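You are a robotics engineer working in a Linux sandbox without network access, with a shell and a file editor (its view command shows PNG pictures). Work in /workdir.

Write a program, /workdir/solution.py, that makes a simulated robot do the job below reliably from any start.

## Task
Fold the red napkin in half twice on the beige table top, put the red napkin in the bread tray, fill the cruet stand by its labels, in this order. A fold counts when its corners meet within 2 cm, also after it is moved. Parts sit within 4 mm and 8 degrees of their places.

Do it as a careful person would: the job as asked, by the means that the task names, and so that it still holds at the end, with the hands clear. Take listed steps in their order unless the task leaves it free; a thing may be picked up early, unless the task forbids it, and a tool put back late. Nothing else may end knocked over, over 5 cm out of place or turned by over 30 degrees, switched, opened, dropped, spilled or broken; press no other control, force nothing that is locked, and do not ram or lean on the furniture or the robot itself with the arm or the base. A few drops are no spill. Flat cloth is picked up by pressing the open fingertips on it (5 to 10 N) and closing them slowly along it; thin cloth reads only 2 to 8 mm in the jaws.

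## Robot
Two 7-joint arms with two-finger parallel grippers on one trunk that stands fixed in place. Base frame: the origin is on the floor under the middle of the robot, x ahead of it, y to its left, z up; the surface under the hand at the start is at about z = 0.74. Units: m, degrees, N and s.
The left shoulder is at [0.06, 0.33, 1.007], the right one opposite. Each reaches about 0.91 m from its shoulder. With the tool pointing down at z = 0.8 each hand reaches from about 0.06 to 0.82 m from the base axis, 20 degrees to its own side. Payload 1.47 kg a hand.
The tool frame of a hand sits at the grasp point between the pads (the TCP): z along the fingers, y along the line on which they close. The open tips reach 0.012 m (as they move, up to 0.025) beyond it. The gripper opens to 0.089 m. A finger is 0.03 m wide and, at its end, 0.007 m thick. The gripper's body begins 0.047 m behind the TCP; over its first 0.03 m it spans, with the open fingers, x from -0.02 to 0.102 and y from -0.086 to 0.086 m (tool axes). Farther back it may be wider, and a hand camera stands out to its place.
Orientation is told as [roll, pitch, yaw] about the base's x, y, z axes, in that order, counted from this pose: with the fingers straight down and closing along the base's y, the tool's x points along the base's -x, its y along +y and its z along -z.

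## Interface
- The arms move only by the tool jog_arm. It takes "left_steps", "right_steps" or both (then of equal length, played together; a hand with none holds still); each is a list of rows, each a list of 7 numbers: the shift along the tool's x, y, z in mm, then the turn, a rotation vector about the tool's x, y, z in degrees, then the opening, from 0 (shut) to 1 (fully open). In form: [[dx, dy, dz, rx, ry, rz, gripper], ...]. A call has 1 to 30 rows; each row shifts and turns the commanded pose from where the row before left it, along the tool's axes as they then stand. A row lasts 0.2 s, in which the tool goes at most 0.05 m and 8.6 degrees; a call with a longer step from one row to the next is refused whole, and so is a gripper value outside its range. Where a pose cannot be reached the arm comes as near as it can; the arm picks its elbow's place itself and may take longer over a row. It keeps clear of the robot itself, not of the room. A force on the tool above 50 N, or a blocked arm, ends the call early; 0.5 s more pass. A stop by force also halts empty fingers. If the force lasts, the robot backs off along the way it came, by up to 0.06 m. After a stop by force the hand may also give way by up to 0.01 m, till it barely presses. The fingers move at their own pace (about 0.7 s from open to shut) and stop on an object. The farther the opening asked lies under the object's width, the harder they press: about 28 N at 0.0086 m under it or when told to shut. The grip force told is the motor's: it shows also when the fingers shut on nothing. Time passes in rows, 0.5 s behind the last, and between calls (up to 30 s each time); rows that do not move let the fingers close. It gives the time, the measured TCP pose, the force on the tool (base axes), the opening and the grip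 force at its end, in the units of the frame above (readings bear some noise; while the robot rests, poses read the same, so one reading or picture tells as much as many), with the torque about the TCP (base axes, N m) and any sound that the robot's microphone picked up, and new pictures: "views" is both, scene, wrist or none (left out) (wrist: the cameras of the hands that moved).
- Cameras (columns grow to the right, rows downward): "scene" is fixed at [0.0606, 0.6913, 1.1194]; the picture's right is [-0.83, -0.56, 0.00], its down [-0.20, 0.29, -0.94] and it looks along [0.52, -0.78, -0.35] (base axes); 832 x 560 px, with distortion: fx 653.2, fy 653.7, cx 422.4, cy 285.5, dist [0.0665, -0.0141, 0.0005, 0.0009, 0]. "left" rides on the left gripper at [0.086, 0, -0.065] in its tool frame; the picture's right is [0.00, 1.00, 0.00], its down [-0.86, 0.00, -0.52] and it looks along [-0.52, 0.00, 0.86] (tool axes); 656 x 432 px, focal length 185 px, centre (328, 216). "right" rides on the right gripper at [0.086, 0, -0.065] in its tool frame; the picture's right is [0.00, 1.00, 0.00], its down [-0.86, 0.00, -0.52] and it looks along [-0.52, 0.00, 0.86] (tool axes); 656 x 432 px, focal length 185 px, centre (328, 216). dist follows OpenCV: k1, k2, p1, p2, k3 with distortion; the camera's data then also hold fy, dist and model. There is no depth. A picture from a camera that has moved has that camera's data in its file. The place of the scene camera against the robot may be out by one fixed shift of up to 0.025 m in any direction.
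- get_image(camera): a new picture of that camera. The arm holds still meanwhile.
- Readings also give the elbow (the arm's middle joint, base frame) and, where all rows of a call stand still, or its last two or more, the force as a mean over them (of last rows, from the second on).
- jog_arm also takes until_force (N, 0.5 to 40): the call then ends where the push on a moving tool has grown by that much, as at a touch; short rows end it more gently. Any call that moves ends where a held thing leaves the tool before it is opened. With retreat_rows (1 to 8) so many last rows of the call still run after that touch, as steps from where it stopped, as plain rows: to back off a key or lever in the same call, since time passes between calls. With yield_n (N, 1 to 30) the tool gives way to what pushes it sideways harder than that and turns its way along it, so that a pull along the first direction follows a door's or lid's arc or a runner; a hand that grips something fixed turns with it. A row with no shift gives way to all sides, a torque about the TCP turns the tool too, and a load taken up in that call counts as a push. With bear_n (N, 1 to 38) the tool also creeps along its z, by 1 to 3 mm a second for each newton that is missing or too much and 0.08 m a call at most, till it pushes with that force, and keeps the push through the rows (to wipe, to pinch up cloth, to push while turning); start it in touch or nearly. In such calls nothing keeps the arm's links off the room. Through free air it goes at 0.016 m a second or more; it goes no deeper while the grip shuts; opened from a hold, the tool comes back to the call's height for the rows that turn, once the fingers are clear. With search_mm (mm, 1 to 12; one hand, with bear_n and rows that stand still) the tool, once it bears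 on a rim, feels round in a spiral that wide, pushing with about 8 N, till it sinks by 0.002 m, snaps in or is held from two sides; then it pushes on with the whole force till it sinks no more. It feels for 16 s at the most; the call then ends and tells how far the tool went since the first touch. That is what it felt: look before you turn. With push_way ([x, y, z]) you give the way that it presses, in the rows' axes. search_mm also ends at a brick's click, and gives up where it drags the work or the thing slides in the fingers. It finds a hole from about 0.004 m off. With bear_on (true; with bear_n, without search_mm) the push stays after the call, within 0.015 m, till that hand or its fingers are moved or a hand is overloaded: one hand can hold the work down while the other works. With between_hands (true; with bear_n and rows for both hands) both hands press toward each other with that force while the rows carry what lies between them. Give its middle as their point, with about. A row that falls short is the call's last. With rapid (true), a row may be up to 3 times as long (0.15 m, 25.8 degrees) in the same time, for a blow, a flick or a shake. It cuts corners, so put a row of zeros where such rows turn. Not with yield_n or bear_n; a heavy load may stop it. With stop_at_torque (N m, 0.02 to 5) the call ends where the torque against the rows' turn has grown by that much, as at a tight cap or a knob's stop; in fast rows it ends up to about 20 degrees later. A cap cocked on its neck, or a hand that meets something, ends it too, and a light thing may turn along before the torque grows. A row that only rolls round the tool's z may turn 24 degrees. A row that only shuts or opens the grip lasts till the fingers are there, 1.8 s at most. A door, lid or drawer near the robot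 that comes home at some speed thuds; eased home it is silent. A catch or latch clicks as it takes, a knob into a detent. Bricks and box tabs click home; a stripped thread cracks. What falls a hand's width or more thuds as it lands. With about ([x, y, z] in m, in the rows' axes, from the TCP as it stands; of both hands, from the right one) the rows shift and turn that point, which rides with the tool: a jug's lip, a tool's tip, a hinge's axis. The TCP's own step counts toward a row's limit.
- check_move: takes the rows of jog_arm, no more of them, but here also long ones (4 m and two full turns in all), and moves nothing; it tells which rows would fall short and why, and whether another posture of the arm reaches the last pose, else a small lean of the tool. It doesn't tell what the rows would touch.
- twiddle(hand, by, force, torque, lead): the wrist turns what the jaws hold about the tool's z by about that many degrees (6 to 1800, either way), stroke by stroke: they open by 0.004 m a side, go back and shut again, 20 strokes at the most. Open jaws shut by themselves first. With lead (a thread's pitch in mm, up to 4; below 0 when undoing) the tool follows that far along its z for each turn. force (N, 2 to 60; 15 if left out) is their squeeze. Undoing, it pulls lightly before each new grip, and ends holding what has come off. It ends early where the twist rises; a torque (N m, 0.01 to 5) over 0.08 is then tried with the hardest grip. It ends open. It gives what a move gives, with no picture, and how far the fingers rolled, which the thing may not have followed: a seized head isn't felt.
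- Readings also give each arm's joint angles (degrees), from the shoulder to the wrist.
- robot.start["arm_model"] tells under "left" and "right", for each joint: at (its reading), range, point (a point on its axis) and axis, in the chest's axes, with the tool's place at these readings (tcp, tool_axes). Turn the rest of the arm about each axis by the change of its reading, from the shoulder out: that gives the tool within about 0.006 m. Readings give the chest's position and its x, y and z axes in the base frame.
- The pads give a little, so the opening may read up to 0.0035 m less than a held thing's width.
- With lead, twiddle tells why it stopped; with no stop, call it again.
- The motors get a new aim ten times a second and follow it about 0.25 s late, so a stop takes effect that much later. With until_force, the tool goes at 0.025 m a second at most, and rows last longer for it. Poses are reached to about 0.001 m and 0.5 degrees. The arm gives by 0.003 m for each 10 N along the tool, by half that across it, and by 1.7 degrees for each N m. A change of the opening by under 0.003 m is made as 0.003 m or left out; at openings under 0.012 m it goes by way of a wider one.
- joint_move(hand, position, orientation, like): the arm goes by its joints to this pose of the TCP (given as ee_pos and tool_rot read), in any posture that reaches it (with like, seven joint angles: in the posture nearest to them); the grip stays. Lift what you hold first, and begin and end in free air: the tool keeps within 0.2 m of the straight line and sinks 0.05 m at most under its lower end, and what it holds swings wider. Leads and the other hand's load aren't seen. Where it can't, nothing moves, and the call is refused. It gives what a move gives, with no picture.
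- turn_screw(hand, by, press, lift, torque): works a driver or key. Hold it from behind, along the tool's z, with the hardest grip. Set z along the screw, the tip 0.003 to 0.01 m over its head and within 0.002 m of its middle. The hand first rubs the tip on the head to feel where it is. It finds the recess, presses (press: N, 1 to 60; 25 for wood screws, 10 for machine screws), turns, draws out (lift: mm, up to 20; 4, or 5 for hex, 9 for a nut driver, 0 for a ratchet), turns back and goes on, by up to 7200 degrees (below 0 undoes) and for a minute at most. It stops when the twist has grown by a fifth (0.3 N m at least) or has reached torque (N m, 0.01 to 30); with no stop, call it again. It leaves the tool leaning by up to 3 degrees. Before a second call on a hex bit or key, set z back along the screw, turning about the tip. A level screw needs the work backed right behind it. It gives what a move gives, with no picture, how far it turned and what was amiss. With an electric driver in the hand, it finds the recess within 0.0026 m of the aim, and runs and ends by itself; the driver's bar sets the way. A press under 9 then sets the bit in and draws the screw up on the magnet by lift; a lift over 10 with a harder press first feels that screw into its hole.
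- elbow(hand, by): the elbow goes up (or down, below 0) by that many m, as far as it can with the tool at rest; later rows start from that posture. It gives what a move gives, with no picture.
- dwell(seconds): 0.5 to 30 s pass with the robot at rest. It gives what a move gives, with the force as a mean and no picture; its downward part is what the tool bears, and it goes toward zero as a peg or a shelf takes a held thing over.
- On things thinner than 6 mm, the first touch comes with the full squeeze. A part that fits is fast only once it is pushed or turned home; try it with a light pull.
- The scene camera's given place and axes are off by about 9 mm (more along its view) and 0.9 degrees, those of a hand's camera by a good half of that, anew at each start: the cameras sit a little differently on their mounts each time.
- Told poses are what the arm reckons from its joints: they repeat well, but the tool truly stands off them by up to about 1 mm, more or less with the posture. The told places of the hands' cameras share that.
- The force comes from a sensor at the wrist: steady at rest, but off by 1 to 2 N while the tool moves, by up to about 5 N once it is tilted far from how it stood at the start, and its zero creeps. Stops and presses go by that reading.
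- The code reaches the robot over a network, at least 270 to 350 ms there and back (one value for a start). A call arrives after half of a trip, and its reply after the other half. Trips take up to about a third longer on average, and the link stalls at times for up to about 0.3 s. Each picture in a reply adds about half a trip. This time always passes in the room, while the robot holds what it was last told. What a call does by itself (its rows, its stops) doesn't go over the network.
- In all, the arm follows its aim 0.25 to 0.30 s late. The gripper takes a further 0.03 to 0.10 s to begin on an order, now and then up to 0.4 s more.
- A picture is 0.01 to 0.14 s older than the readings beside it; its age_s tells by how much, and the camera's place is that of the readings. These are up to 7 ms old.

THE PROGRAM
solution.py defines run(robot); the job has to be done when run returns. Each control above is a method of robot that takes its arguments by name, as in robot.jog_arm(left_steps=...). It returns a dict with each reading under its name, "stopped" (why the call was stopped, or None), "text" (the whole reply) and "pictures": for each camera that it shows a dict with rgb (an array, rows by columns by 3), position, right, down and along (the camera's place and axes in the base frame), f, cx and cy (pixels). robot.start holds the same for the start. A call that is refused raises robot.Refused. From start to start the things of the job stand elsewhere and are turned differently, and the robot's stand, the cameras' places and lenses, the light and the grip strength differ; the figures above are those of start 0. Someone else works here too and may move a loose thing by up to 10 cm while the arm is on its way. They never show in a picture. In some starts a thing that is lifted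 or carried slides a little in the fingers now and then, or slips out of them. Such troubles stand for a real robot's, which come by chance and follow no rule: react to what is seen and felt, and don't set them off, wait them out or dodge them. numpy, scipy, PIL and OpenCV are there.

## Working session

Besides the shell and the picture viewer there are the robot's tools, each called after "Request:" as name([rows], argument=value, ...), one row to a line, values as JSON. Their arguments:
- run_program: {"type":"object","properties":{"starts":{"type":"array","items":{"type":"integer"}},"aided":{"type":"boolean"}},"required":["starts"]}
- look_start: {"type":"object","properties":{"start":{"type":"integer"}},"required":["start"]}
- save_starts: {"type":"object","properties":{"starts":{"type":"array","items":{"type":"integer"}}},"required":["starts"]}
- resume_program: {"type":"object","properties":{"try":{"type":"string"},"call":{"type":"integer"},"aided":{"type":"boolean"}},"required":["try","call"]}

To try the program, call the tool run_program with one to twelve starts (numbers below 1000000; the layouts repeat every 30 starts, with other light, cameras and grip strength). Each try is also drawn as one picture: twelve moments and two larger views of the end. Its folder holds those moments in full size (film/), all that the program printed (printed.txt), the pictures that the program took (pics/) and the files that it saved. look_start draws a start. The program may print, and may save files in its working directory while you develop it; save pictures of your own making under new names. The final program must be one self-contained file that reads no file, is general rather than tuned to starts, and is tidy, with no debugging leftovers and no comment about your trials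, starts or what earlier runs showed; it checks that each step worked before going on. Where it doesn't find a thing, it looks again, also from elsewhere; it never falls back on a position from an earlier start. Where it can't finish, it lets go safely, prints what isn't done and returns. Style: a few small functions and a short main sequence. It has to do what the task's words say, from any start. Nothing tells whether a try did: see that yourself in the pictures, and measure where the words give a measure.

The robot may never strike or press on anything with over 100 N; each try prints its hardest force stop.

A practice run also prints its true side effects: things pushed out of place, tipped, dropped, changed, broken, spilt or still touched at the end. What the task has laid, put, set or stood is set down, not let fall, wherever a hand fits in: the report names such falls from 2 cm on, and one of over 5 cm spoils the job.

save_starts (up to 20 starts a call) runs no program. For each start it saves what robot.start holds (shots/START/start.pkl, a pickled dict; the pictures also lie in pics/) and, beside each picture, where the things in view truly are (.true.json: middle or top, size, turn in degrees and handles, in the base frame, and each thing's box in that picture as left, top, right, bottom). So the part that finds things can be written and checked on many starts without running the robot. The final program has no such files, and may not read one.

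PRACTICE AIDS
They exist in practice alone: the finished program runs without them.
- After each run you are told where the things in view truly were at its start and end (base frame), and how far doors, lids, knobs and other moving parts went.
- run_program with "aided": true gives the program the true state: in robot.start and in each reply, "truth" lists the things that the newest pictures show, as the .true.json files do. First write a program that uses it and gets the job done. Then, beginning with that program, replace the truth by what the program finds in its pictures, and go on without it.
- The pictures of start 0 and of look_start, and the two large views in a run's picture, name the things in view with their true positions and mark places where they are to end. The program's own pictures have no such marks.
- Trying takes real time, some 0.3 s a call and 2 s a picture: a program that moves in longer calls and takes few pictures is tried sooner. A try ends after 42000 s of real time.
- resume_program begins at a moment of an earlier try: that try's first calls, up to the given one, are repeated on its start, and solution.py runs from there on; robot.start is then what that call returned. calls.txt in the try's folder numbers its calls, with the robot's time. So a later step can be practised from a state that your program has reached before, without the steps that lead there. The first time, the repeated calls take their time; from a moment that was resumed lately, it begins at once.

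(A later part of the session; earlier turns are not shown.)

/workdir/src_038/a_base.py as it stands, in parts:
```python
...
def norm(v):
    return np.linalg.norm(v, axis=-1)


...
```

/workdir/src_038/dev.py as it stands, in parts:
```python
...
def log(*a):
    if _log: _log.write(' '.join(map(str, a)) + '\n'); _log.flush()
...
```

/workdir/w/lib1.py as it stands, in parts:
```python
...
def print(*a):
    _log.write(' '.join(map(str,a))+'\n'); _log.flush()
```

```bash
cd /workdir; cat > w/a9.py <<'E'
import sys,re,glob,ast,numpy as np
def rows(d):
    for l in open(d+'/log.txt'):
        m=re.match(r'ST (\w+) (\d+) (\[\[.*?\]\]) top (\d+) Q (\[\[.*?\]\]) ?(.*)',l)
        if m: yield m[1],int(m[2]),np.array(ast.literal_eval(m[3]))
        elif l.startswith('GAP'): yield 'GAP',int(l.split()[1]),None
def f(c):
    r=(c[:,:2]-c[1:3,:2].mean(0)).round().astype(int)
    return ' '.join(f'{x:3d}' for x in r[:,0])+' |'+' '.join(f'{x:3d}' for x in r[:,1])
for R in sys.argv[1:]:
  for d in sorted(glob.glob(f'runs/{R}_start*')):
    L=list(rows(d))
    for i,(t,g,c) in enumerate(L):
        if t=='tgrip':
            n=[x for x in L[i+1:i+5] if x[0] in('laid','seen','tray','GAP')]
            s=[x for x in L[max(0,i-6):i] if x[0]=='slid']
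            if len(n)>=3 and n[0][0]=='laid':
                print(d[5:8],d[-3:],f'{s[-1][1]:3}',f(s[-1][2]),f' laid{n[0][1]:3}',f(n[0][2]),f' tray{n[2][1]:3}',f(n[2][2]),'vis',n[1][1])
E
python3 w/a9.py 036 037 038 039
```

```text
037 810  34  -8   0   0  -6 | 28   4  -4   2  laid 33 -14  -3   3   5 | 26   3  -3  -2  tray 34 -14  -4   4   4 | 25   3  -3  -1 vis 34
037 811  30 -21   2  -2 -14 | 14   8  -8   2  laid 27 -18   2  -2 -14 | 12   8  -8   2  tray 27 -18   2  -2 -16 | 12   8  -8   0 vis 15
037 812  19  -8  -1   1  -5 | -4  -8   8   8  laid 22 -16  -1   1   4 |  0 -10  10   8  tray 21 -17  -1   1   3 |  0 -10  10   6 vis 17
037 815  23  -2   4  -4 -18 | 12   5  -5  -2  laid 20   1   4  -4  -7 | 14   6  -6  -4  tray 21   1   4  -4  -8 | 14   6  -6  -4 vis 5
037 815  25   4   7  -7 -16 | -2   2  -2  -4  laid 18  -2   8  -8  -8 |  4   2  -2  -4  tray 19  -4   8  -8  -8 |  3   3  -3  -4 vis 11
037 815  28  -7  -5   5 -12 |  9   8  -8  -4  laid 29  -8  -5   5   0 | 12   8  -8 -12  tray 29  -8  -5   5   0 | 12   8  -8 -12 vis 27
037 821  34  -6   8  -8 -10 | 20  14 -14  14  laid 31 -10   4  -4  20 | 11  12 -12   7  tray 32 -10   4  -4  20 | 11  12 -12   7 vis 32
037 821  27  -4   0   0 -26 |  1   3  -3   2  laid 20  -4   0   0 -20 | -2   0   0   2  tray 21  -4   1  -1 -20 | -3   0   0   2 vis 38
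037 823  14  -4   4  -4 -10 | -3   2  -2   2  laid 14  -3   1  -1  -3 |-12   2  -2   2  tray 16  -6   1  -1  -3 |-13   2  -2   2 vis 14
037 825  20   0   2  -2 -16 | -4   2  -2   7  laid 17   0   0   0 -10 | -6   2  -2   8  tray 18   0   0   0 -10 | -6   2  -2   8 vis 14
037 825  36   0   0   0 -26 | -6  -8   8  18  laid 19  -6   2  -2 -16 | -4  -8   8   2  tray 19  -6   2  -2 -16 | -4  -8   8   2 vis 2
037 827  38   8   0   0 -16 |-22  -4   4   6  laid 25   2   0   0  -8 |-16  -4   4   4  tray 25   2   0   0  -8 |-18  -4   4   4 vis 20
037 827  34  -2   2  -2 -30 |  2   0   0   8  laid 27 -17  -8   8  -8 |  8   2  -2   2  tray 27 -19  -7   7  -9 |  7   1  -1   2 vis 19
037 832  37   8   4  -4 -26 |-20 -14  14  -6  laid 31   3   2  -2 -10 |-14 -12  12 -14  tray 30   4   2  -2 -10 |-14 -12  12 -16 vis 28
037 832  34   5   6  -6 -25 | -3  -5   5   9  laid 26  -7   2  -2 -15 |  1  -7   7  10  tray 26  -7   2  -2 -15 | -1  -7   7  10 vis 6
037 836  21   1   5  -5 -13 | -3  -6   6   4  laid 12 -10   0   0   2 |  4  -4   4  -2  tray 12 -10   0   0   0 |  5  -3   3  -1 vis 8
037 839  31   7   6  -6 -19 | -8  -6   6   8  laid 16   2   2  -2  -8 | -6  -5   5   1  tray 18   4   4  -4 -10 | -6  -6   6   2 vis 16
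038 840  26  -4   1  -1 -18 | -1   7  -7  11  laid 25 -14   0   0 -18 |  2   5  -5  11  tray 25 -14   0   0 -17 |  2   5  -5  11 vis 15
038 840  34  -2   2  -2 -28 |  8   6  -6  -6  laid 23  -8   2  -2 -14 |  2   5  -5  -5  tray 23  -8   2  -2 -14 |  2   5  -5  -5 vis 17
038 841  96  31  22 -22 -60 | 12  -8   8 -18  laid 30  -6  -6   6   7 | -6  -8   8  -2  tray 26  -2  -6   6   6 | -6  -8   8  -2 vis 49
038 851  49 -12   6  -6 -40 |-18   4  -4 -10  laid 34 -22   2  -2 -10 |-20   4  -4  -6  tray 32 -22   2  -2 -12 |-18   4  -4  -6 vis 24
038 853 105  -6   2  -2 -98 |  9   1  -1 -30  laid 26 -14   0   0   8 |  9   0   0  -5  tray 25 -14   0   0   8 | 10   0   0  -6 vis 27
038 856  16  -8  -1   1 -15 |  9  -2   2   2  laid 19 -12   0   0 -12 | 10  -2   2   0  tray 19 -13  -1   1 -13 | 10  -2   2   0 vis 17
038 865  24  -4   0   0 -18 | -1   1  -1  14  laid 11  -4   0   0   0 | -6   0   0   2  tray 12  -5   0   0  -1 | -7   1  -1   3 vis 36
038 867  32  -1  10 -10  -9 | 13  12 -12  14  laid 20 -14  -1   1   1 |  4   7  -7   2  tray 20 -14  -1   1   1 |  4   7  -7   1 vis 17
039 870  16   0   4  -4 -12 |  0   0   0   0  laid 10  -2   0   0   2 | -2   0   0   0  tray 11  -2   0   0   2 | -2   0   0   0 vis 5
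039 871  47  14   3  -3 -26 |-16   0   0  10  laid 21   3  -1   1 -15 | -6   1  -1   6  tray 23   4   0   0 -16 | -6   0   0   6 vis 23
039 873  50  -2   3  -3 -42 |  9   1  -1  21  laid 42 -34  -2   2 -20 | 22  -4   4  16  tray 44 -34  -2   2 -20 | 24  -4   4  16 vis 44
039 874  15   4  -2   2  -2 |  1   7  -7  -1  laid 13   3  -2   2   6 | -1   6  -6  -1  tray 12   4  -2   2   6 | -2   6  -6  -2 vis 12
039 875  23  -3   3  -3 -19 |  6   2  -2  11  laid 18 -13   1  -1 -17 | -2   1  -1   6  tray 19 -14   0   0 -18 | -2   2  -2   6 vis 12
039 881  14  -2   2  -2 -12 |  2   0   0   4  laid  6  -5   0   0  -3 |  0  -1   1   1  tray  6  -6   0   0  -3 |  1  -1   1   0 vis 9
039 883  34 -12   2  -2 -18 | 21  12 -12  14  laid 34 -20  -2   2 -10 | 16  12 -12  14  tray 34 -20  -2   2 -10 | 16  12 -12  14 vis 19
039 884  15   2   0   0 -12 |  1  -2   2   4  laid 16 -14  -1   1  -1 |  4  -4   4   2  tray 16 -14   0   0   0 |  4  -4   4   2 vis 16
039 884  18 -10   2  -2 -16 | 10   2  -2   4  laid 17 -12   1  -1  -2 | 12   0   0   0  tray 14  -8   1  -1  -2 | 10   2  -2   0 vis 16
039 887  20  -8   0   0 -10 | 11  -6   6  11  laid 26 -16   1  -1   9 | 10  -8   8   4  tray 26 -16   1  -1   9 | 10  -8   8   4 vis 25
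039 888  23  -2   0   0 -22 |  4   4  -4   4  laid  8  -2   0   0  -6 |  1   4  -4   1  tray  8  -2   0   0  -5 |  2   4  -4   2 vis 4
```

```bash
cd /workdir; for s in 872 874 875 881; do echo == $s; grep -B12 -A14 Traceback runs/039_start$s/log.txt | cut -c1-170 | grep -v '^ *\^' | grep -E 'File|ROUND|STOP|pair|Failed|ELBOW|SMOOTH|HELD' | tail -9; done; for s in 874; do grep -B4 -A3 'limit at 62' runs/039_start$s/log.txt | cut -c1-220; done; grep -h 'limit at' runs/039_start887/log.txt | cut -c1-100
```

```text
== 872
  ELBOW left [-82.  82. 107. 138. -72.  95.  79.]
  File "solution.py", line 1853, in run
  File "solution.py", line 1831, in cycle
  File "solution.py", line 1319, in spread
  File "solution.py", line 1278, in recover
  File "solution.py", line 1264, in take_out
    raise Failed("the napkin is not in sight")
<run_path>.Failed: the napkin is not in sight
== 874
  #271 t693.5 STOP stopped in row 2 (right hand): the force on the tool changed by as much as was asked; the 
ROUND 13 call 278 area 0.364 [0.03  0.275 0.201 0.278] [0.019 0.002 0.008 0.014] t 707.7 wall 2455
  File "solution.py", line 1853, in run
  File "solution.py", line 1831, in cycle
  File "solution.py", line 1319, in spread
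  File "solution.py", line 1278, in recover
  File "solution.py", line 1264, in take_out
    raise Failed("the napkin is not in sight")
<run_path>.Failed: the napkin is not in sight
== 875
pair True False [ 0.37  0.26  0.77 96.39  0.    0.  ] [  0.4   -0.03   0.77 -83.61   0.     0.  ]
ROUND 13 call 277 area 0.935 [0.289 0.325 0.314 0.312] [0.006 0.001 0.006 0.005] t 699.5 wall 2360
  File "solution.py", line 1853, in run
  File "solution.py", line 1831, in cycle
  File "solution.py", line 1319, in spread
  File "solution.py", line 1278, in recover
  File "solution.py", line 1264, in take_out
    raise Failed("the napkin is not in sight")
<run_path>.Failed: the napkin is not in sight
== 881
  #311 t741.0 STOP stopped in row 1 (right hand): the force on the tool changed by as much as was asked; the 
ROUND 13 call 318 area 0.42 [0.221 0.073 0.24  0.297] [0.017 0.032 0.032 0.003] t 757.4 wall 2330
  File "solution.py", line 1853, in run
  File "solution.py", line 1831, in cycle
  File "solution.py", line 1319, in spread
  File "solution.py", line 1278, in recover
  File "solution.py", line 1264, in take_out
    raise Failed("the napkin is not in sight")
<run_path>.Failed: the napkin is not in sight
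#258 t655.4 wall2225 pinched right [ 0.377  0.047  0.782 -0.107 -0.598  1.301] q [ 40.  21.   9. 124.  -4.  35.  52.] F [6.2, -13.5, 0.0] w 0.002
SHORT [('left', array([ 0.281,  0.243,  1.078, 89.104,  2.397, -0.238]), array([ 0.287,  0.258,  1.072, 90.   ,  0.   ,  0.   ,  0.   ])), ('right', array([ 0.297,  0.087,  1.076, 87.345, -2.503,  2.119]), array([ 0.287,
HELD UP
SHORT [('right', array([ 0.294,  0.086,  1.108, 86.714, -3.087, -3.23 ]), array([ 0.297,  0.087,  1.126, 87.345, -2.503,  2.119,  0.04 ]))]
  #261 t664.0 STOP stopped in row 3 (right hand): the force on the tool passed its limit at 62 N (the reading
#261 t664.0 wall2267 laid left [ 0.309  0.236  1.088 86.097  6.367 -2.142] q [  2. -49.  12. 137.  10.  85.  95.] F [-0.5, -0.6, -2.5] w 0.0023
#261 t664.0 wall2267 laid right [ 0.315  0.078  1.107 81.227 -5.027 -3.782] q [ 42.   7.  17.  85.   0.  94. -23.] F [5.4, -2.8, -0.4] w 0.0399
SHORT [('left', array([ 0.327,  0.237,  1.065, 87.166,  5.728, -1.587]), array([ 0.327,  0.236,  1.086, 86.097,  6.367, -2.142,  0.04 ])), ('right', array([ 0.326,  0.08 ,  1.075, 83.084, -4.015, -3.243]), array([ 0.333,
  #186 t411.3 STOP stopped in row 16 (left hand): the force on the tool passed its limit at 50 N (th
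```

```bash
cd /workdir; ls runs/039_start870 | grep -v shot_ ; ls runs/039_start870/pics | tail -4; cat > w/a10.py <<'E'
import sys,re,glob,ast,numpy as np
np.set_printoptions(precision=2,suppress=True,linewidth=150)
def rows(d):
    for l in open(d+'/log.txt'):
        m=re.match(r'ST (\w+) (\d+) (\[\[.*?\]\]) top (\d+) Q (\[\[.*?\]\]) ?(.*)',l)
        if m: yield m[1],int(m[2]),np.array(ast.literal_eval(m[3]))
        elif l.startswith('GAP'): yield 'GAP',int(l.split()[1]),None
        elif l.startswith('LOPS'): yield 'LOP',list(map(int,l.split()[1:])),None
def f(c):
    r=(c[:,:2]-c[1:3,:2].mean(0)).round().astype(int)
    return ' '.join(f'{x:3d}' for x in r[:,0])+' |'+' '.join(f'{x:3d}' for x in r[:,1])
for R in sys.argv[1:]:
  for d in sorted(glob.glob(f'runs/{R}_start*')):
    L=list(rows(d))
    for i,(t,g,c) in enumerate(L):
        if t=='free':
            p=[x for x in L[:i] if x[0]=='pre'][-1][2]; m=[x for x in L[:i] if x[0]=='mid'][-1][2]; lo=[x for x in L[:i] if x[0]=='LOP'][-1][1]
            v=[x for x in L[i:i+3] if x[0]=='GAP']
            tb=lambda c:'%3d %3d |%3d %3d'%(c[0,0]-c[1,0],c[2,0]-c[3,0],c[0,1]-c[1,1],c[3,1]-c[2,1])
            print(d[5:8],d[-3:],'pre',tb(p),' mid',tb(m),' lop %3d %3d'%tuple(lo[:2]),f' free{g:4}',f(c),'vis',v[0][1] if v else '')
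E
python3 w/a10.py 038 039
```

```text
calls.txt
film
film.png
log.txt
pics
printed.txt
solution.py
279_left.json
279_left.png
285_left.json
285_left.png
038 840 pre  -1   3 | -2  13  mid  -4   0 | -2  12  lop  -5   4  free  26  -4   0   0 -20 | -2   7  -7   9 vis 4
038 840 pre  -7   1 |  6 -17  mid  -9  -2 |  5 -12  lop  -5   8  free  32   2   4  -4 -24 | 12   8  -8  -3 vis 7
038 841 pre  -1   1 |-19   1  mid  -2  -2 |-17  -3  lop   0  -1  free  99  32  22 -22 -57 | 14  -8   8 -30 vis 20
038 842 pre  -4   1 |  0   5  mid -15  -2 |  1   5  lop   9 -10  free 127 -32  28 -28 -40 |113   1  -1  94 vis 126
038 846 pre   3   2 | -5  -1  mid   2   1 | -7   0  lop   4  10  free  25   2   4  -4 -12 | -8  -5   5  11 vis 25
038 851 pre   2   8 | -4  -9  mid  -2   6 | -4  -8  lop  -6  -4  free  49  -2   5  -5 -39 | -6   6  -6 -16 vis 12
038 853 pre   1   0 | -4  -4  mid  -5   0 |  2  -3  lop   3  -4  free 105  -8   2  -2 -93 |  8   0   0 -44 vis 13
038 855 pre   0 -11 |  0   3  mid  -2 -16 |  1   6  lop  12   6  free 141 -30  20 -20 -52 |123  15 -15 107 vis 142
038 856 pre   1   3 |  4  -7  mid  -2   2 |  6  -6  lop  -5   0  free  15 -10   0   0 -16 |  8  -2   2   2 vis 15
038 862 pre   3  -1 | 37 -11  mid  -6  -5 | 48 -11  lop   4   5  free  56  -8  -2   2 -34 | 22 -28  28   5 vis 39
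038 864 pre  -8  -2 |  3  -6  mid  -8  -7 |  3  -4  lop   4  -6  free  24  -8   4  -4 -11 | 14  -4   4  -4 vis 25
038 865 pre   0  -9 |  4  -1  mid  -1 -15 |  4  -2  lop  16  -1  free 194 -21  32 -32 -29 |168  20 -20 174 vis 167
038 865 pre   1   0 | -2   2  mid   0  -2 | -3   3  lop  -1   2  free  23  -3   1  -1 -21 | -4   1  -1   9 vis 6
038 867 pre   1   0 | -7   4  mid  -9   0 |  2   3  lop   7 -10  free  32  -4   7  -7 -12 | 12  14 -14  11 vis 8
039 870 pre -10  -6 |  6  -2  mid  -6  -4 |  0  -3  lop  -2   3  free  16   0   4  -4 -12 | -2  -2   2   0 vis 3
039 871 pre   4 -13 | -1  10  mid   7 -20 | -7   8  lop   6   0  free  50  16   4  -4 -28 |-17   1  -1   8 vis 23
039 871 pre -12  -2 | 19   2  mid  -8  -4 | 17   2  lop  15 -13  free  28  11   7  -7 -16 |  8  -6   6  10 vis 3
039 873 pre  -4  -2 |  2  -4  mid  -8  -9 |  7  -4  lop   9  -1  free  50 -10   0   0 -48 | 10  -2   2   8 vis 24
039 874 pre  -3   7 | -2   1  mid  -1   2 | -6   4  lop  -2  -2  free  18   4   0   0 -10 | -4   6  -6   6 vis 15
039 875 pre   2   3 | -3  -3  mid  -2   2 | -2  -4  lop  -2   2  free  26  -8   2  -2 -23 | -8   4  -4  10 vis 43
039 881 pre   0  -2 | -1  -5  mid  -2  -3 | -1  -5  lop  -4   1  free  14   0   1  -1 -13 | -1   1  -1   0 vis 4
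039 883 pre  -8   8 | -1  -6  mid -11   7 | -1  -7  lop -14   0  free  35 -14   2  -2 -20 | 18  14 -14   8 vis 13
039 884 pre   3   3 |  0  -6  mid   1   0 |  2  -4  lop   0   9  free  17   2   0   0 -14 |  1  -3   3   6 vis 6
039 884 pre  -6  -4 |  0  -6  mid -10  -5 |  5  -4  lop  -6   1  free  19 -14   0   0 -18 | 12   2  -2   4 vis 18
039 887 pre  -4 -10 |  7  -4  mid  -7  -5 | 12  -7  lop   3   8  free  26 -10   1  -1 -14 |  9  -7   7  14 vis 15
039 888 pre  -3   3 |  0  -6  mid  -4   1 |  0  -4  lop  -3  -2  free  24  -4   0   0 -22 |  2   4  -4   4 vis 4
```

```bash
cd /workdir; cat > w/a11.py <<'E'
exec(open('w/a10.py').read().split('for R in')[0])
for R in sys.argv[1:]:
  for d in sorted(glob.glob(f'runs/{R}_start*')):
    L=list(rows(d))
    for i,(t,g,c) in enumerate(L[:-2]):
        if t=='seen' and L[i+1][0]=='GAP' and L[i+2][0]=='seen':
            n=L[i+2]; ref=c[1:3,:2].mean(0)
            dd=(n[2]-c)[:,:2].astype(int)
            print(d[5:8],d[-3:],'tray' if c[:,2].min()>743 else 'tabl',f'{g:3}',f(c),f'vis{L[i-1][1]:3} -> {n[1]:3} moved',' '.join(f'{x:3d}' for x in dd[:,0]),'|',' '.join(f'{x:3d}' for x in dd[:,1]),'z',int(n[2][0,2]-740),f'vis{L[i+1][1]:3}')
E
python3 w/a11.py 036 037 038
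```

```text
038 840 tray  23  -8   2  -2 -14 |  2   5  -5  -5 vis 17 ->  20 moved   4   0   3   0 |   1   3   4   0 z 20 vis  2
038 841 tabl  99  32  22 -22 -57 | 14  -8   8 -30 vis 20 -> 100 moved   1   2   2   0 |   0  -2  -1   0 z 2 vis  9
038 841 tray  26  -2  -6   6   6 | -6  -8   8  -2 vis 49 ->  38 moved  -3   0   3   2 |  48  27  19   9 z 14 vis 46
038 846 tabl  25   2   4  -4 -12 | -8  -5   5  11 vis 25 ->  22 moved  -1   1   1   1 |   3  -1   0  -1 z 8 vis 25
038 846 tabl  22   0   4  -4 -12 | -4  -6   6  10 vis 25 ->  21 moved   2   0   1   0 |   3   3   1   1 z 6 vis 22
038 851 tray  32 -22   2  -2 -12 |-18   4  -4  -6 vis 24 ->  31 moved   1   0   0   0 |   0   0   0   0 z 11 vis 22
038 851 tray  31 -22   2  -2 -12 |-18   4  -4  -6 vis 22 ->  26 moved   9   0  -1   0 |   0   0  -1   1 z 11 vis 23
038 851 tray  26 -12   2  -2 -11 |-18   4  -4  -4 vis 23 ->  19 moved  -2   0   1   0 |  10  -1   0  -2 z 12 vis 16
038 856 tray  19 -13  -1   1 -13 | 10  -2   2   0 vis 17 ->  20 moved   0   1  -1   0 |   1   0   0   0 z 14 vis 19
038 862 tabl  56  -8  -2   2 -34 | 22 -28  28   5 vis 39 ->  63 moved  -8   2   1   0 |  13   1  -1   0 z 3 vis 19
038 862 tabl  63 -17  -1   1 -35 | 35 -27  27   5 vis 19 ->  72 moved -10   0   0   0 |   5  -1   0  -2 z 2 vis 28
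038 862 tabl  72 -27  -1   1 -35 | 40 -28  28   4 vis 28 ->  74 moved  -1   0   1   0 |   0  -1  -1  -1 z 2 vis 17
038 862 tabl  74 -28  -2   2 -36 | 42 -28  28   4 vis 17 ->  75 moved   1   1   1   0 |   1  -1  -1  -1 z 3 vis 21
038 865 tray  12  -5   0   0  -1 | -7   1  -1   3 vis 36 ->  10 moved  12   6   5   5 |   3   1   0   0 z 11 vis 26
038 865 tray  10   2   0   0  -2 | -4   2  -2   2 vis 26 ->   9 moved  -1   0   0   0 |   0   0   0   0 z 11 vis 25
038 865 tray   9   0   0   0  -2 | -4   2  -2   2 vis 25 ->   6 moved  -1   2   1   0 |   3   0   0   0 z 10 vis 28
038 865 tray   6  -2   1  -1  -3 | -2   2  -2   2 vis 28 ->   9 moved   2   0  -1  -1 |  -3  -1  -1  -1 z 11 vis 25
038 867 tray  20 -14  -1   1   1 |  4   7  -7   1 vis 17 ->  20 moved   0   0   0   0 |   1   0   0   0 z 9 vis 17
038 867 tray  20 -14  -1   1   1 |  5   7  -7   1 vis 17 ->  19 moved   1   0   0   0 |  -1   0   0   1 z 9 vis 15
```

```bash
cd /workdir; cat > w/a12.py <<'E'
exec(open('w/a10.py').read().split('for R in')[0])
A=[];B=[]
for R in ['037','038','039']:
  for d in sorted(glob.glob(f'runs/{R}_start*')):
    L=list(rows(d))
    for i,(t,g,c) in enumerate(L):
        if t=='free' and R>'037': A.append(c[:,:2])
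        if t=='tgrip':
            n=[x for x in L[i+1:i+5] if x[0] in('laid','seen','tray','GAP')]; s=[x for x in L[max(0,i-6):i] if x[0]=='slid']
            if len(n)>=3 and n[0][0]=='laid' and R>'037': B.append((s[-1][2][:,:2],n[2][2][:,:2]))
A=np.array(A,float);B=np.array(B,float);print(len(A),len(B))
sp=lambda c:np.linalg.norm(c[...,:,None,:]-c[...,None,:,:],axis=-1).max((-1,-2))
res=[]
for h in range(0,13,2):
  for m in (-2,0,2,4):
    for t in (0,-3,-6):
        D=np.array([[-h-m,t],[-m,0],[m,0],[h+m,t]])
        soft=lambda x:1/(1+np.exp((x-20.5)/1.5))
        res.append((round(soft(sp(B+D).max(1)).sum(),1),h,m,t,round(soft(sp(A+D)).sum(),1),round(soft(sp(B[:,0]+D)).sum(),1),round(soft(sp(B[:,1]+D)).sum(),1)))
for r in sorted(res,reverse=True)[:8]+[r for r in res if r[1:4]==(0,0,0)]: print(*r)
E
python3 w/a12.py; grep -h ROUND runs/01[0-9]_start*/log.txt 2>/dev/null | tail -2; for r in 020 025 028 030 031 032 033 034; do n=$(ls -d runs/${r}_* | wc -l); echo $r $n $(grep -hoE "t[0-9.]+ wall[0-9]+" runs/${r}_*/log.txt | tail -1); done
```

```text
26 19
8.1 2 0 -6 9.4 9.3 11.4
7.9 4 0 -3 9.4 9.6 10.9
7.6 4 0 -6 10.6 10.2 9.8
7.6 2 0 -3 8.2 8.7 11.9
7.5 0 2 -6 8.9 9.0 10.9
7.1 2 2 -6 10.4 10.0 9.5
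7.0 0 2 -3 7.9 8.3 10.8
6.9 4 -2 -6 8.1 8.3 10.8
6.1 0 0 0 6.2 6.7 11.0
ROUND F2 call 77 area 0.275 [0.135 0.158 0.161 0.17 ] [[0.436, -0.008], [0.562, 0.039], [0.517, 0.191], [0.362, 0.145]]
ROUND E call 18 area 0.237 [0.147 0.168 0.149 0.163] [[0.359, -0.036], [0.486, 0.038], [0.41, 0.188], [0.284, 0.11]]
020 1 t187.6 wall173
025 6 t226.2 wall2043
028 12 t271.4 wall4181
030 12 t606.3 wall3831
031 12 t587.9 wall5804
032 12 t475.1 wall5519
033 12 t503.1 wall4794
034 1 t334.9 wall2206
```

```bash
cd /workdir; grep -B22 Traceback runs/039_start872/log.txt | cut -c1-230; tail -22 runs/039_start872/calls.txt | cut -c1-150; for r in 035 036 037 038 039; do n=$(ls -d runs/${r}_* | wc -l); echo $r $n $(for d in runs/${r}_*; do grep -hoE "t[0-9.]+ wall[0-9]+" $d/log.txt | tail -1 | awk '{sub("t","",$1); sub("wall","",$2); printf "%.1f ", $2/$1}'; done); done
```

```text
LAB [0, 3, 2, 1]
targets [[0.601, 0.216], [0.322, 0.078]] span 0.311 [-0.009 -0.002] missing 0.0165
  NAP half [[0.562, 0.34, 0.811], [0.262, 0.195, 0.813], [0.312, 0.077, 0.742], [0.596, 0.228, 0.765]] top 0.84 mm [126 147 322 333 339 369]
F1 abort
SHORT [('left', array([ 0.58 ,  0.389,  1.04 ,  7.701, -0.343, -0.45 ]), array([ 0.589,  0.413,  1.072, -0.609,  0.   ,  0.   ,  0.   ])), ('right', array([  0.275,   0.329,   1.033, 189.533,   2.599,   7.524]), array([  0.28 ,   
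HELD UP
SHORT [('right', array([  0.274,   0.329,   1.061, 189.569,   2.81 ,   8.066]), array([  0.275,   0.329,   1.083, 189.533,   2.599,   7.524,   0.04 ]))]
#117 t316.9 wall1086 laid left [ 0.434  0.301  0.779  7.5   -0.125  0.185] q [-83.  55.  86. 142. -70.  61.  60.] F [-0.2, -0.4, 1.4] w 0.002
#117 t316.9 wall1086 laid right [  0.274   0.329   1.061 189.569   2.81    8.066] q [  64.   56.   43.   22.  -38.   98. -111.] F [-0.3, 0.2, 0.5] w 0.0403
SHORT [('left', array([ 0.434,  0.289,  0.771,  7.7  , -0.139,  0.284]), array([ 0.433,  0.284,  0.777,  7.5  , -0.125,  0.185,  0.04 ])), ('right', array([  0.276,   0.323,   1.031, 189.539,   2.434,   7.902]), array([  0.274,   
SHORT [('left', array([ 0.433,  0.29 ,  0.839,  7.7  , -0.126,  0.185]), array([ 0.434,  0.289,  0.841,  7.7  , -0.139,  0.284,  0.04 ])), ('right', array([  0.274,   0.321,   1.076, 189.469,   2.824,   8.062]), array([  0.276,   
SHORT [('left', array([ 0.433,  0.294,  0.87 , 20.8  , -0.093, -0.036]), array([ 0.434,  0.319,  1.03 , 90.   ,  0.   ,  0.   ,  0.089])), ('right', array([  0.296,   0.294,   1.07 , 151.63 ,   2.498,   6.947]), array([  0.434,   
  ELBOW left [-82.  82. 107. 138. -72.  95.  79.]
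REFUSED joint_move it found no way there; nothing moved
REFUSED joint_move it found no way there; nothing moved
REFUSED joint_move it found no way there; nothing moved
REFUSED joint_move it found no way there; nothing moved
REFUSED joint_move it found no way there; nothing moved
REFUSED joint_move it found no way there; nothing moved
REFUSED joint_move it found no way there; nothing moved
REFUSED joint_move it found no way there; nothing moved
REFUSED joint_move it found no way there; nothing moved
Traceback (most recent call last):
108 292.6 s jog_arm
109 294.3 s jog_arm
110 298.1 s jog_arm
111 300.8 s jog_arm
112 305.4 s jog_arm
113 305.7 s get_image
114 306.3 s get_image
115 310.5 s jog_arm
116 313.2 s jog_arm
117 316.9 s jog_arm
118 319.8 s jog_arm
119 321.5 s jog_arm
120 324.5 s jog_arm
121 326.9 s joint_move
122 328.6 s jog_arm
123 331.0 s jog_arm
124 333.7 s jog_arm
125 338.1 s joint_move
126 341.6 s joint_move
127 344.1 s joint_move
128 345.4 s jog_arm
129 345.8 s get_image
035 12 3.0 2.8 3.1 2.9 2.8 3.0 2.8 2.9 2.9 3.1 2.5 3.2
036 12 3.0 3.4 3.3 3.2 3.1 3.3 2.9 3.2 3.2 2.9 3.1 2.9
037 12 3.5 3.4 3.8 3.2 3.5 3.1 3.5 3.4 3.2 3.1 3.4 3.3
038 12 4.2 3.6 3.6 3.1 3.8 3.4 3.3 3.7 3.7 3.7 3.8 3.6
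039 12 3.6 3.1 3.4 3.2 3.5 3.4 3.1 3.1 3.2 3.7 3.1 3.4
```

```bash
cd /workdir; grep -B9 -A8 'limit at 62' runs/039_start874/log.txt | cut -c1-200 | head -9; cat src/c_find.py
```

```text
#250 t636.1 wall2185 laid right [  0.373   0.028   0.77  -90.1     0.4    -0.001] q [ 50.  20.  -1. 128.  -0.  32. 139.] F [0.4, 0.8, 2.6] w 0.0017
ROUND 11 call 255 area 0.701 [0.303 0.187 0.25  0.317] [0.006 0.018 0.026 0.005] t 645.3 wall 2199
  NAP  [[0.366, 0.342, 0.743], [0.36, 0.017, 0.756], [0.665, 0.099, 0.741], [0.622, 0.26, 0.742]] top 0.777 mm [167 269 316 325 358 385]
pair True False [0.54 0.05 0.77 3.61 0.   0.  ] [0.37 0.04 0.77 3.61 0.   0.  ]
#258 t655.4 wall2225 pinched left [ 0.537  0.073  0.78   1.996  0.442 -1.185] q [ 11.  29.  18. 112. -12.  39.  38.] F [-7.0, 13.8, -0.6] w 0.0023
#258 t655.4 wall2225 pinched right [ 0.377  0.047  0.782 -0.107 -0.598  1.301] q [ 40.  21.   9. 124.  -4.  35.  52.] F [6.2, -13.5, 0.0] w 0.002
SHORT [('left', array([ 0.281,  0.243,  1.078, 89.104,  2.397, -0.238]), array([ 0.287,  0.258,  1.072, 90.   ,  0.   ,  0.   ,  0.   ])), ('right', array([ 0.297,  0.087,  1.076, 87.345, -2.503,  2.1
HELD UP
SHORT [('right', array([ 0.294,  0.086,  1.108, 86.714, -3.087, -3.23 ]), array([ 0.297,  0.087,  1.126, 87.345, -2.503,  2.119,  0.04 ]))]


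# ---------------------------------------------------------------- finding rigid things

SHORT, TALL = 0.062, 0.095
CRUETS = {"salt": SHORT, "pepper": SHORT, "oil": TALL, "vinegar": TALL, "herbs": SHORT}
BODY_COLOURS = {"salt": (-0.14, -0.01, -0.03), "pepper": (-0.85, 0, -0.02), "oil": (-0.5, 0.13, 0.54),
                "vinegar": (-0.75, 0.17, 0.04), "herbs": (-0.68, -0.33, 0.24)}
LABEL_COLOURS = {"salt": (0.01, -0.05, -0.12), "pepper": (-0.4, -0.05, -0.14), "oil": (-0.38, 0.1, 0.78),
                 "vinegar": (-0.33, 0.09, -0.07), "herbs": (-0.18, -0.22, 0.02)}
RING_PITCH, RING_FLOOR, RING_TOP = 0.05, 0.005, 0.025


def edge_score(views, outline):
    """How well outlines follow edges in the views, from 0 to 1; outline(view) gives their points and tangents."""
    total, seen, most = 0, 0, 0
    for view in views:
        points, tangents = outline(view)
        u, v = np.moveaxis(unit(view.project(points + 0.002 * tangents) - view.project(points)), -1, 0)
        uu, uv, vv = np.moveaxis(view.sample(view.slopes, points), -1, 0)
        along = uu * u * u + 2 * uv * u * v + vv * v * v
        rise = np.maximum(np.sqrt(np.abs(uu + vv - along)) - np.sqrt(np.abs(along)), 0)
        weight = view.sees(points)
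        total, seen, most = total + (weight * rise / (rise + 0.08)).sum(-1), seen + weight.sum(-1), points.shape[-2]
    return total / np.maximum(seen, 0.8 * most * min(len(views), 2))


def refine(score, guess, steps):
    """Climb from a guess to the nearest top of score; returns the place and its score."""
    offsets = grid(*[(0, -1, 1, -2, 2)] * len(guess)) * steps
    for scale in (0.5, 0.25, 0.1):
        values = score(guess + scale * offsets)
        guess = guess + scale * offsets[values.argmax()]
    return guess, values.max()


def search(score, middle, reach, steps):
    """The best place within reach of middle, and its score."""
    places = middle + grid(*[np.arange(-r, r + s / 2, s) for r, s in zip(reach, steps)])
    values = np.concatenate([score(places[i:i + 3000]) for i in range(0, len(places), 3000)])
    return max((refine(score, place, steps) for place in places[np.argsort(-values)[:4]]), key=lambda hit: hit[1])


def placed(places, points, directions=False):
    """Points (or directions) of a thing's own frame, for the thing standing at each (x, y, turn)."""
    turned_points = points @ turned(np.outer(places[:, 2], UP)).mT
    return turned_points if directions else turned_points + np.c_[places[:, :2], np.full(len(places), TABLE_Z)][:, None]


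def segments(ends, count):
    """Points and tangents along straight lines."""
    ends = np.array(ends, float)
    points = np.linspace(ends[:, 0], ends[:, 1], count, axis=1)
    return points.reshape(-1, 3), unit(ends[:, 1] - ends[:, 0]).repeat(count, 0)


def circle(centre, radius, count):
    out = np.c_[heading(np.arange(count) * 360 / count), np.zeros(count)]
    return centre + radius * out, np.cross(UP, out)


def find_shape(views, parts, middle, reach, steps):
    """Where a thing with these outline parts stands, as (x, y, turn), and how well it fits there."""
    points, tangents = (np.concatenate(column) for column in zip(*parts))

    def score(places):
        outline = placed(places, points), placed(places, tangents, directions=True)
        return edge_score(views, lambda view: outline)

    return search(score, middle, reach, vec(steps))


def find_table(view):
    """The table's middle, from its near and left edges and the light top within them, and how well it fits there."""
    points, tangents = segments([[(-0.378, 0.34, 0), (-0.378, -0.03, 0)], [(0.1, 0.359, 0), (-0.37, 0.359, 0)]], 25)
    within = np.concatenate([points + depth * np.cross(UP, tangents) for depth in (0.008, 0.02)])
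    dark = np.clip(-2 * view.balance(vec(0.66, 0.05)).colours[..., 0] - 0.4, 0, 1) * view.clear

    def score(places):
        middles = at_height(places, TABLE_Z)[:, None]
        return edge_score([view], lambda _: (middles + points, tangents)) - 2 * view.sample(dark, middles + within).mean(1)

    return search(score, vec(0.63, 0.02), (0.14, 0.14), vec(0.003, 0.003))


def find_tray(views, middle, reach):
    sides = [[turned(turn * UP) @ (0.115, y, 0.035) for y in (-0.09, 0.09)] for turn in range(0, 360, 90)]
    return find_shape(views, [segments(sides, 8)], middle, reach, (0.005, 0.005, 3))


def tray_box(tray):
    return box(vec(tray[:2], TABLE_Z), (0.1, 0.1, 0.018), (0, 0, tray[2]), 0.018)


def slots(stand, x=0.0, z=RING_FLOOR):
    """The five places along the stand, from left to right."""
    return placed(stand[None], np.array([(x, RING_PITCH * (2 - i), z) for i in range(5)]))[0]


def find_stand(views, middle, reach):
    """The stand's middle ring and its turn, from the rims of the rings and the frames of the labels."""
    parts = []
    for y in RING_PITCH * np.arange(-2, 3):
        parts.append(circle(vec(0, y, RING_TOP), 0.0185, 8))
        parts.append(segments([[(x, y - 0.014, 0.004), (x, y + 0.014, 0.004)] for x in (-0.0265, -0.0405)], 2))
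        parts.append(segments([[(-0.03, y + s, 0.004), (-0.037, y + s, 0.004)] for s in (-0.022, 0.022)], 2))
    return find_shape(views, parts, middle, reach, (0.003, 0.003, 1.5))


def read_labels(views, stand):
    """Which ring belongs to each cruet, from the colours of the labels."""
    points = slots(stand, -0.0335, 0.004)[:, None] + np.outer(np.linspace(-0.017, 0.017, 9), vec(heading(stand[2] + 90), 0))
    seen = np.concatenate([view.sees(points) for view in views], 1)
    colours = np.concatenate([view.sample(view.colours, points) for view in views], 1)
    misfit = [(likeness(colours, colour) * seen).sum(1) / np.maximum(seen.sum(1), 1) for colour in LABEL_COLOURS.values()]
    return dict(zip(LABEL_COLOURS, linear_sum_assignment(misfit, maximize=True)[1]))


def likeness(colours, colour):
    return np.exp(-0.5 * norm((colours - colour) / (vec(0.33, 0.07, 0.09) + vec(0, 0.2, 0.2) * np.abs(colour))) ** 2)


def cap_outline(feet, height, wider=0.0):
    """Points and tangents round the caps of cruets that stand with their feet at these points."""
    points, tangents = circle((height - 0.0045) * UP, (0.0135 if height == SHORT else 0.0085) + wider, 12)
    return feet[:, None] + points, tangents


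def cap_contrast(view, feet, height, margin):
    """How much cooler in colour than its surroundings the place of each cap is, from -1 to 1."""
    inner, outer = (view.sample(view.warmth, cap_outline(feet, height, wider)[0]) for wider in (-margin, margin))
    return np.tanh((outer - inner) / 0.12).mean(1)


def cap_fit(view, feet, height):
    """How well a cap seen from close by fits at each place."""
    rim, beside = (edge_score([view], lambda _: cap_outline(feet, height, wider)) for wider in (0, 0.003))
    return cap_contrast(view, feet, height, 0.0015) + rim - 0.5 * beside


def cruet_signs(views, feet, name):
    """How well the cap, the sides and the colour of a cruet show at each place; near views count most."""
    values, weights, height = [], [], CRUETS[name]
    for view in views:
        towards = unit(view.position - feet - 0.04 * UP) * (1, 1, 0)
        levels, across = np.outer(vec(0.28, 0.43, 0.58) * height, UP), 0.0155 * np.cross(UP, unit(towards))
        front = (feet + 0.014 * unit(towards))[:, None] + levels
        sides = np.concatenate([(feet + side * across)[:, None] + levels for side in (-1, 1)], 1)
        values.append([cap_contrast(view, feet, height, 0.003), edge_score([view], lambda _: (sides, UP)),
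                       likeness(view.sample(view.colours, front), BODY_COLOURS[name]).mean(1)])
        slant = view.sees(front).all(1) * np.clip(4 * norm(towards) - 0.5, 0, 1)
        weights.append(np.minimum(0.33 / norm(view.position - feet), 1) ** 2
                       * [view.sees(cap_outline(feet, height, 0.003)[0]).all(1), slant, slant])
    return (np.array(values) * weights).sum(0) / np.maximum(np.sum(weights, 0), 1)


def find_cruets(views, table, stand, rings, tray):
    """The feet of the cruets that stand upright on the table or, partly hidden, in the stand."""
    feet = at_height(table + grid(np.arange(-0.37, 0.22, 0.004), np.arange(-0.35, 0.355, 0.004)), TABLE_Z)
    free = (norm(feet[:, None] - slots(stand)).min(1) > 0.032) & (distance_to(feet + 0.018 * UP, [tray_box(tray)]) > 0.004)
    feet = np.concatenate([feet[free], slots(stand)])
    scores, found = {}, {}
    for name in CRUETS:
        cap, sides, colour = cruet_signs(views, feet, name)
        scores[name] = (1.3 * cap + 0.55 * sides + 0.4 * colour) * np.minimum(colour + 0.6, 1)
        scores[name][rings[name] - 5] += 0.21
    while scores:
        name = max(scores, key=lambda name: scores[name].max())
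        score = scores.pop(name)
        log('  cruet', name, feet[score.argmax()], round(score.max(), 2))
        if score.max() > 0.75:
            found[name] = feet[score.argmax()]
            scores = {other: score * (norm(feet - found[name]) > 0.028) for other, score in scores.items()}
    return found
```

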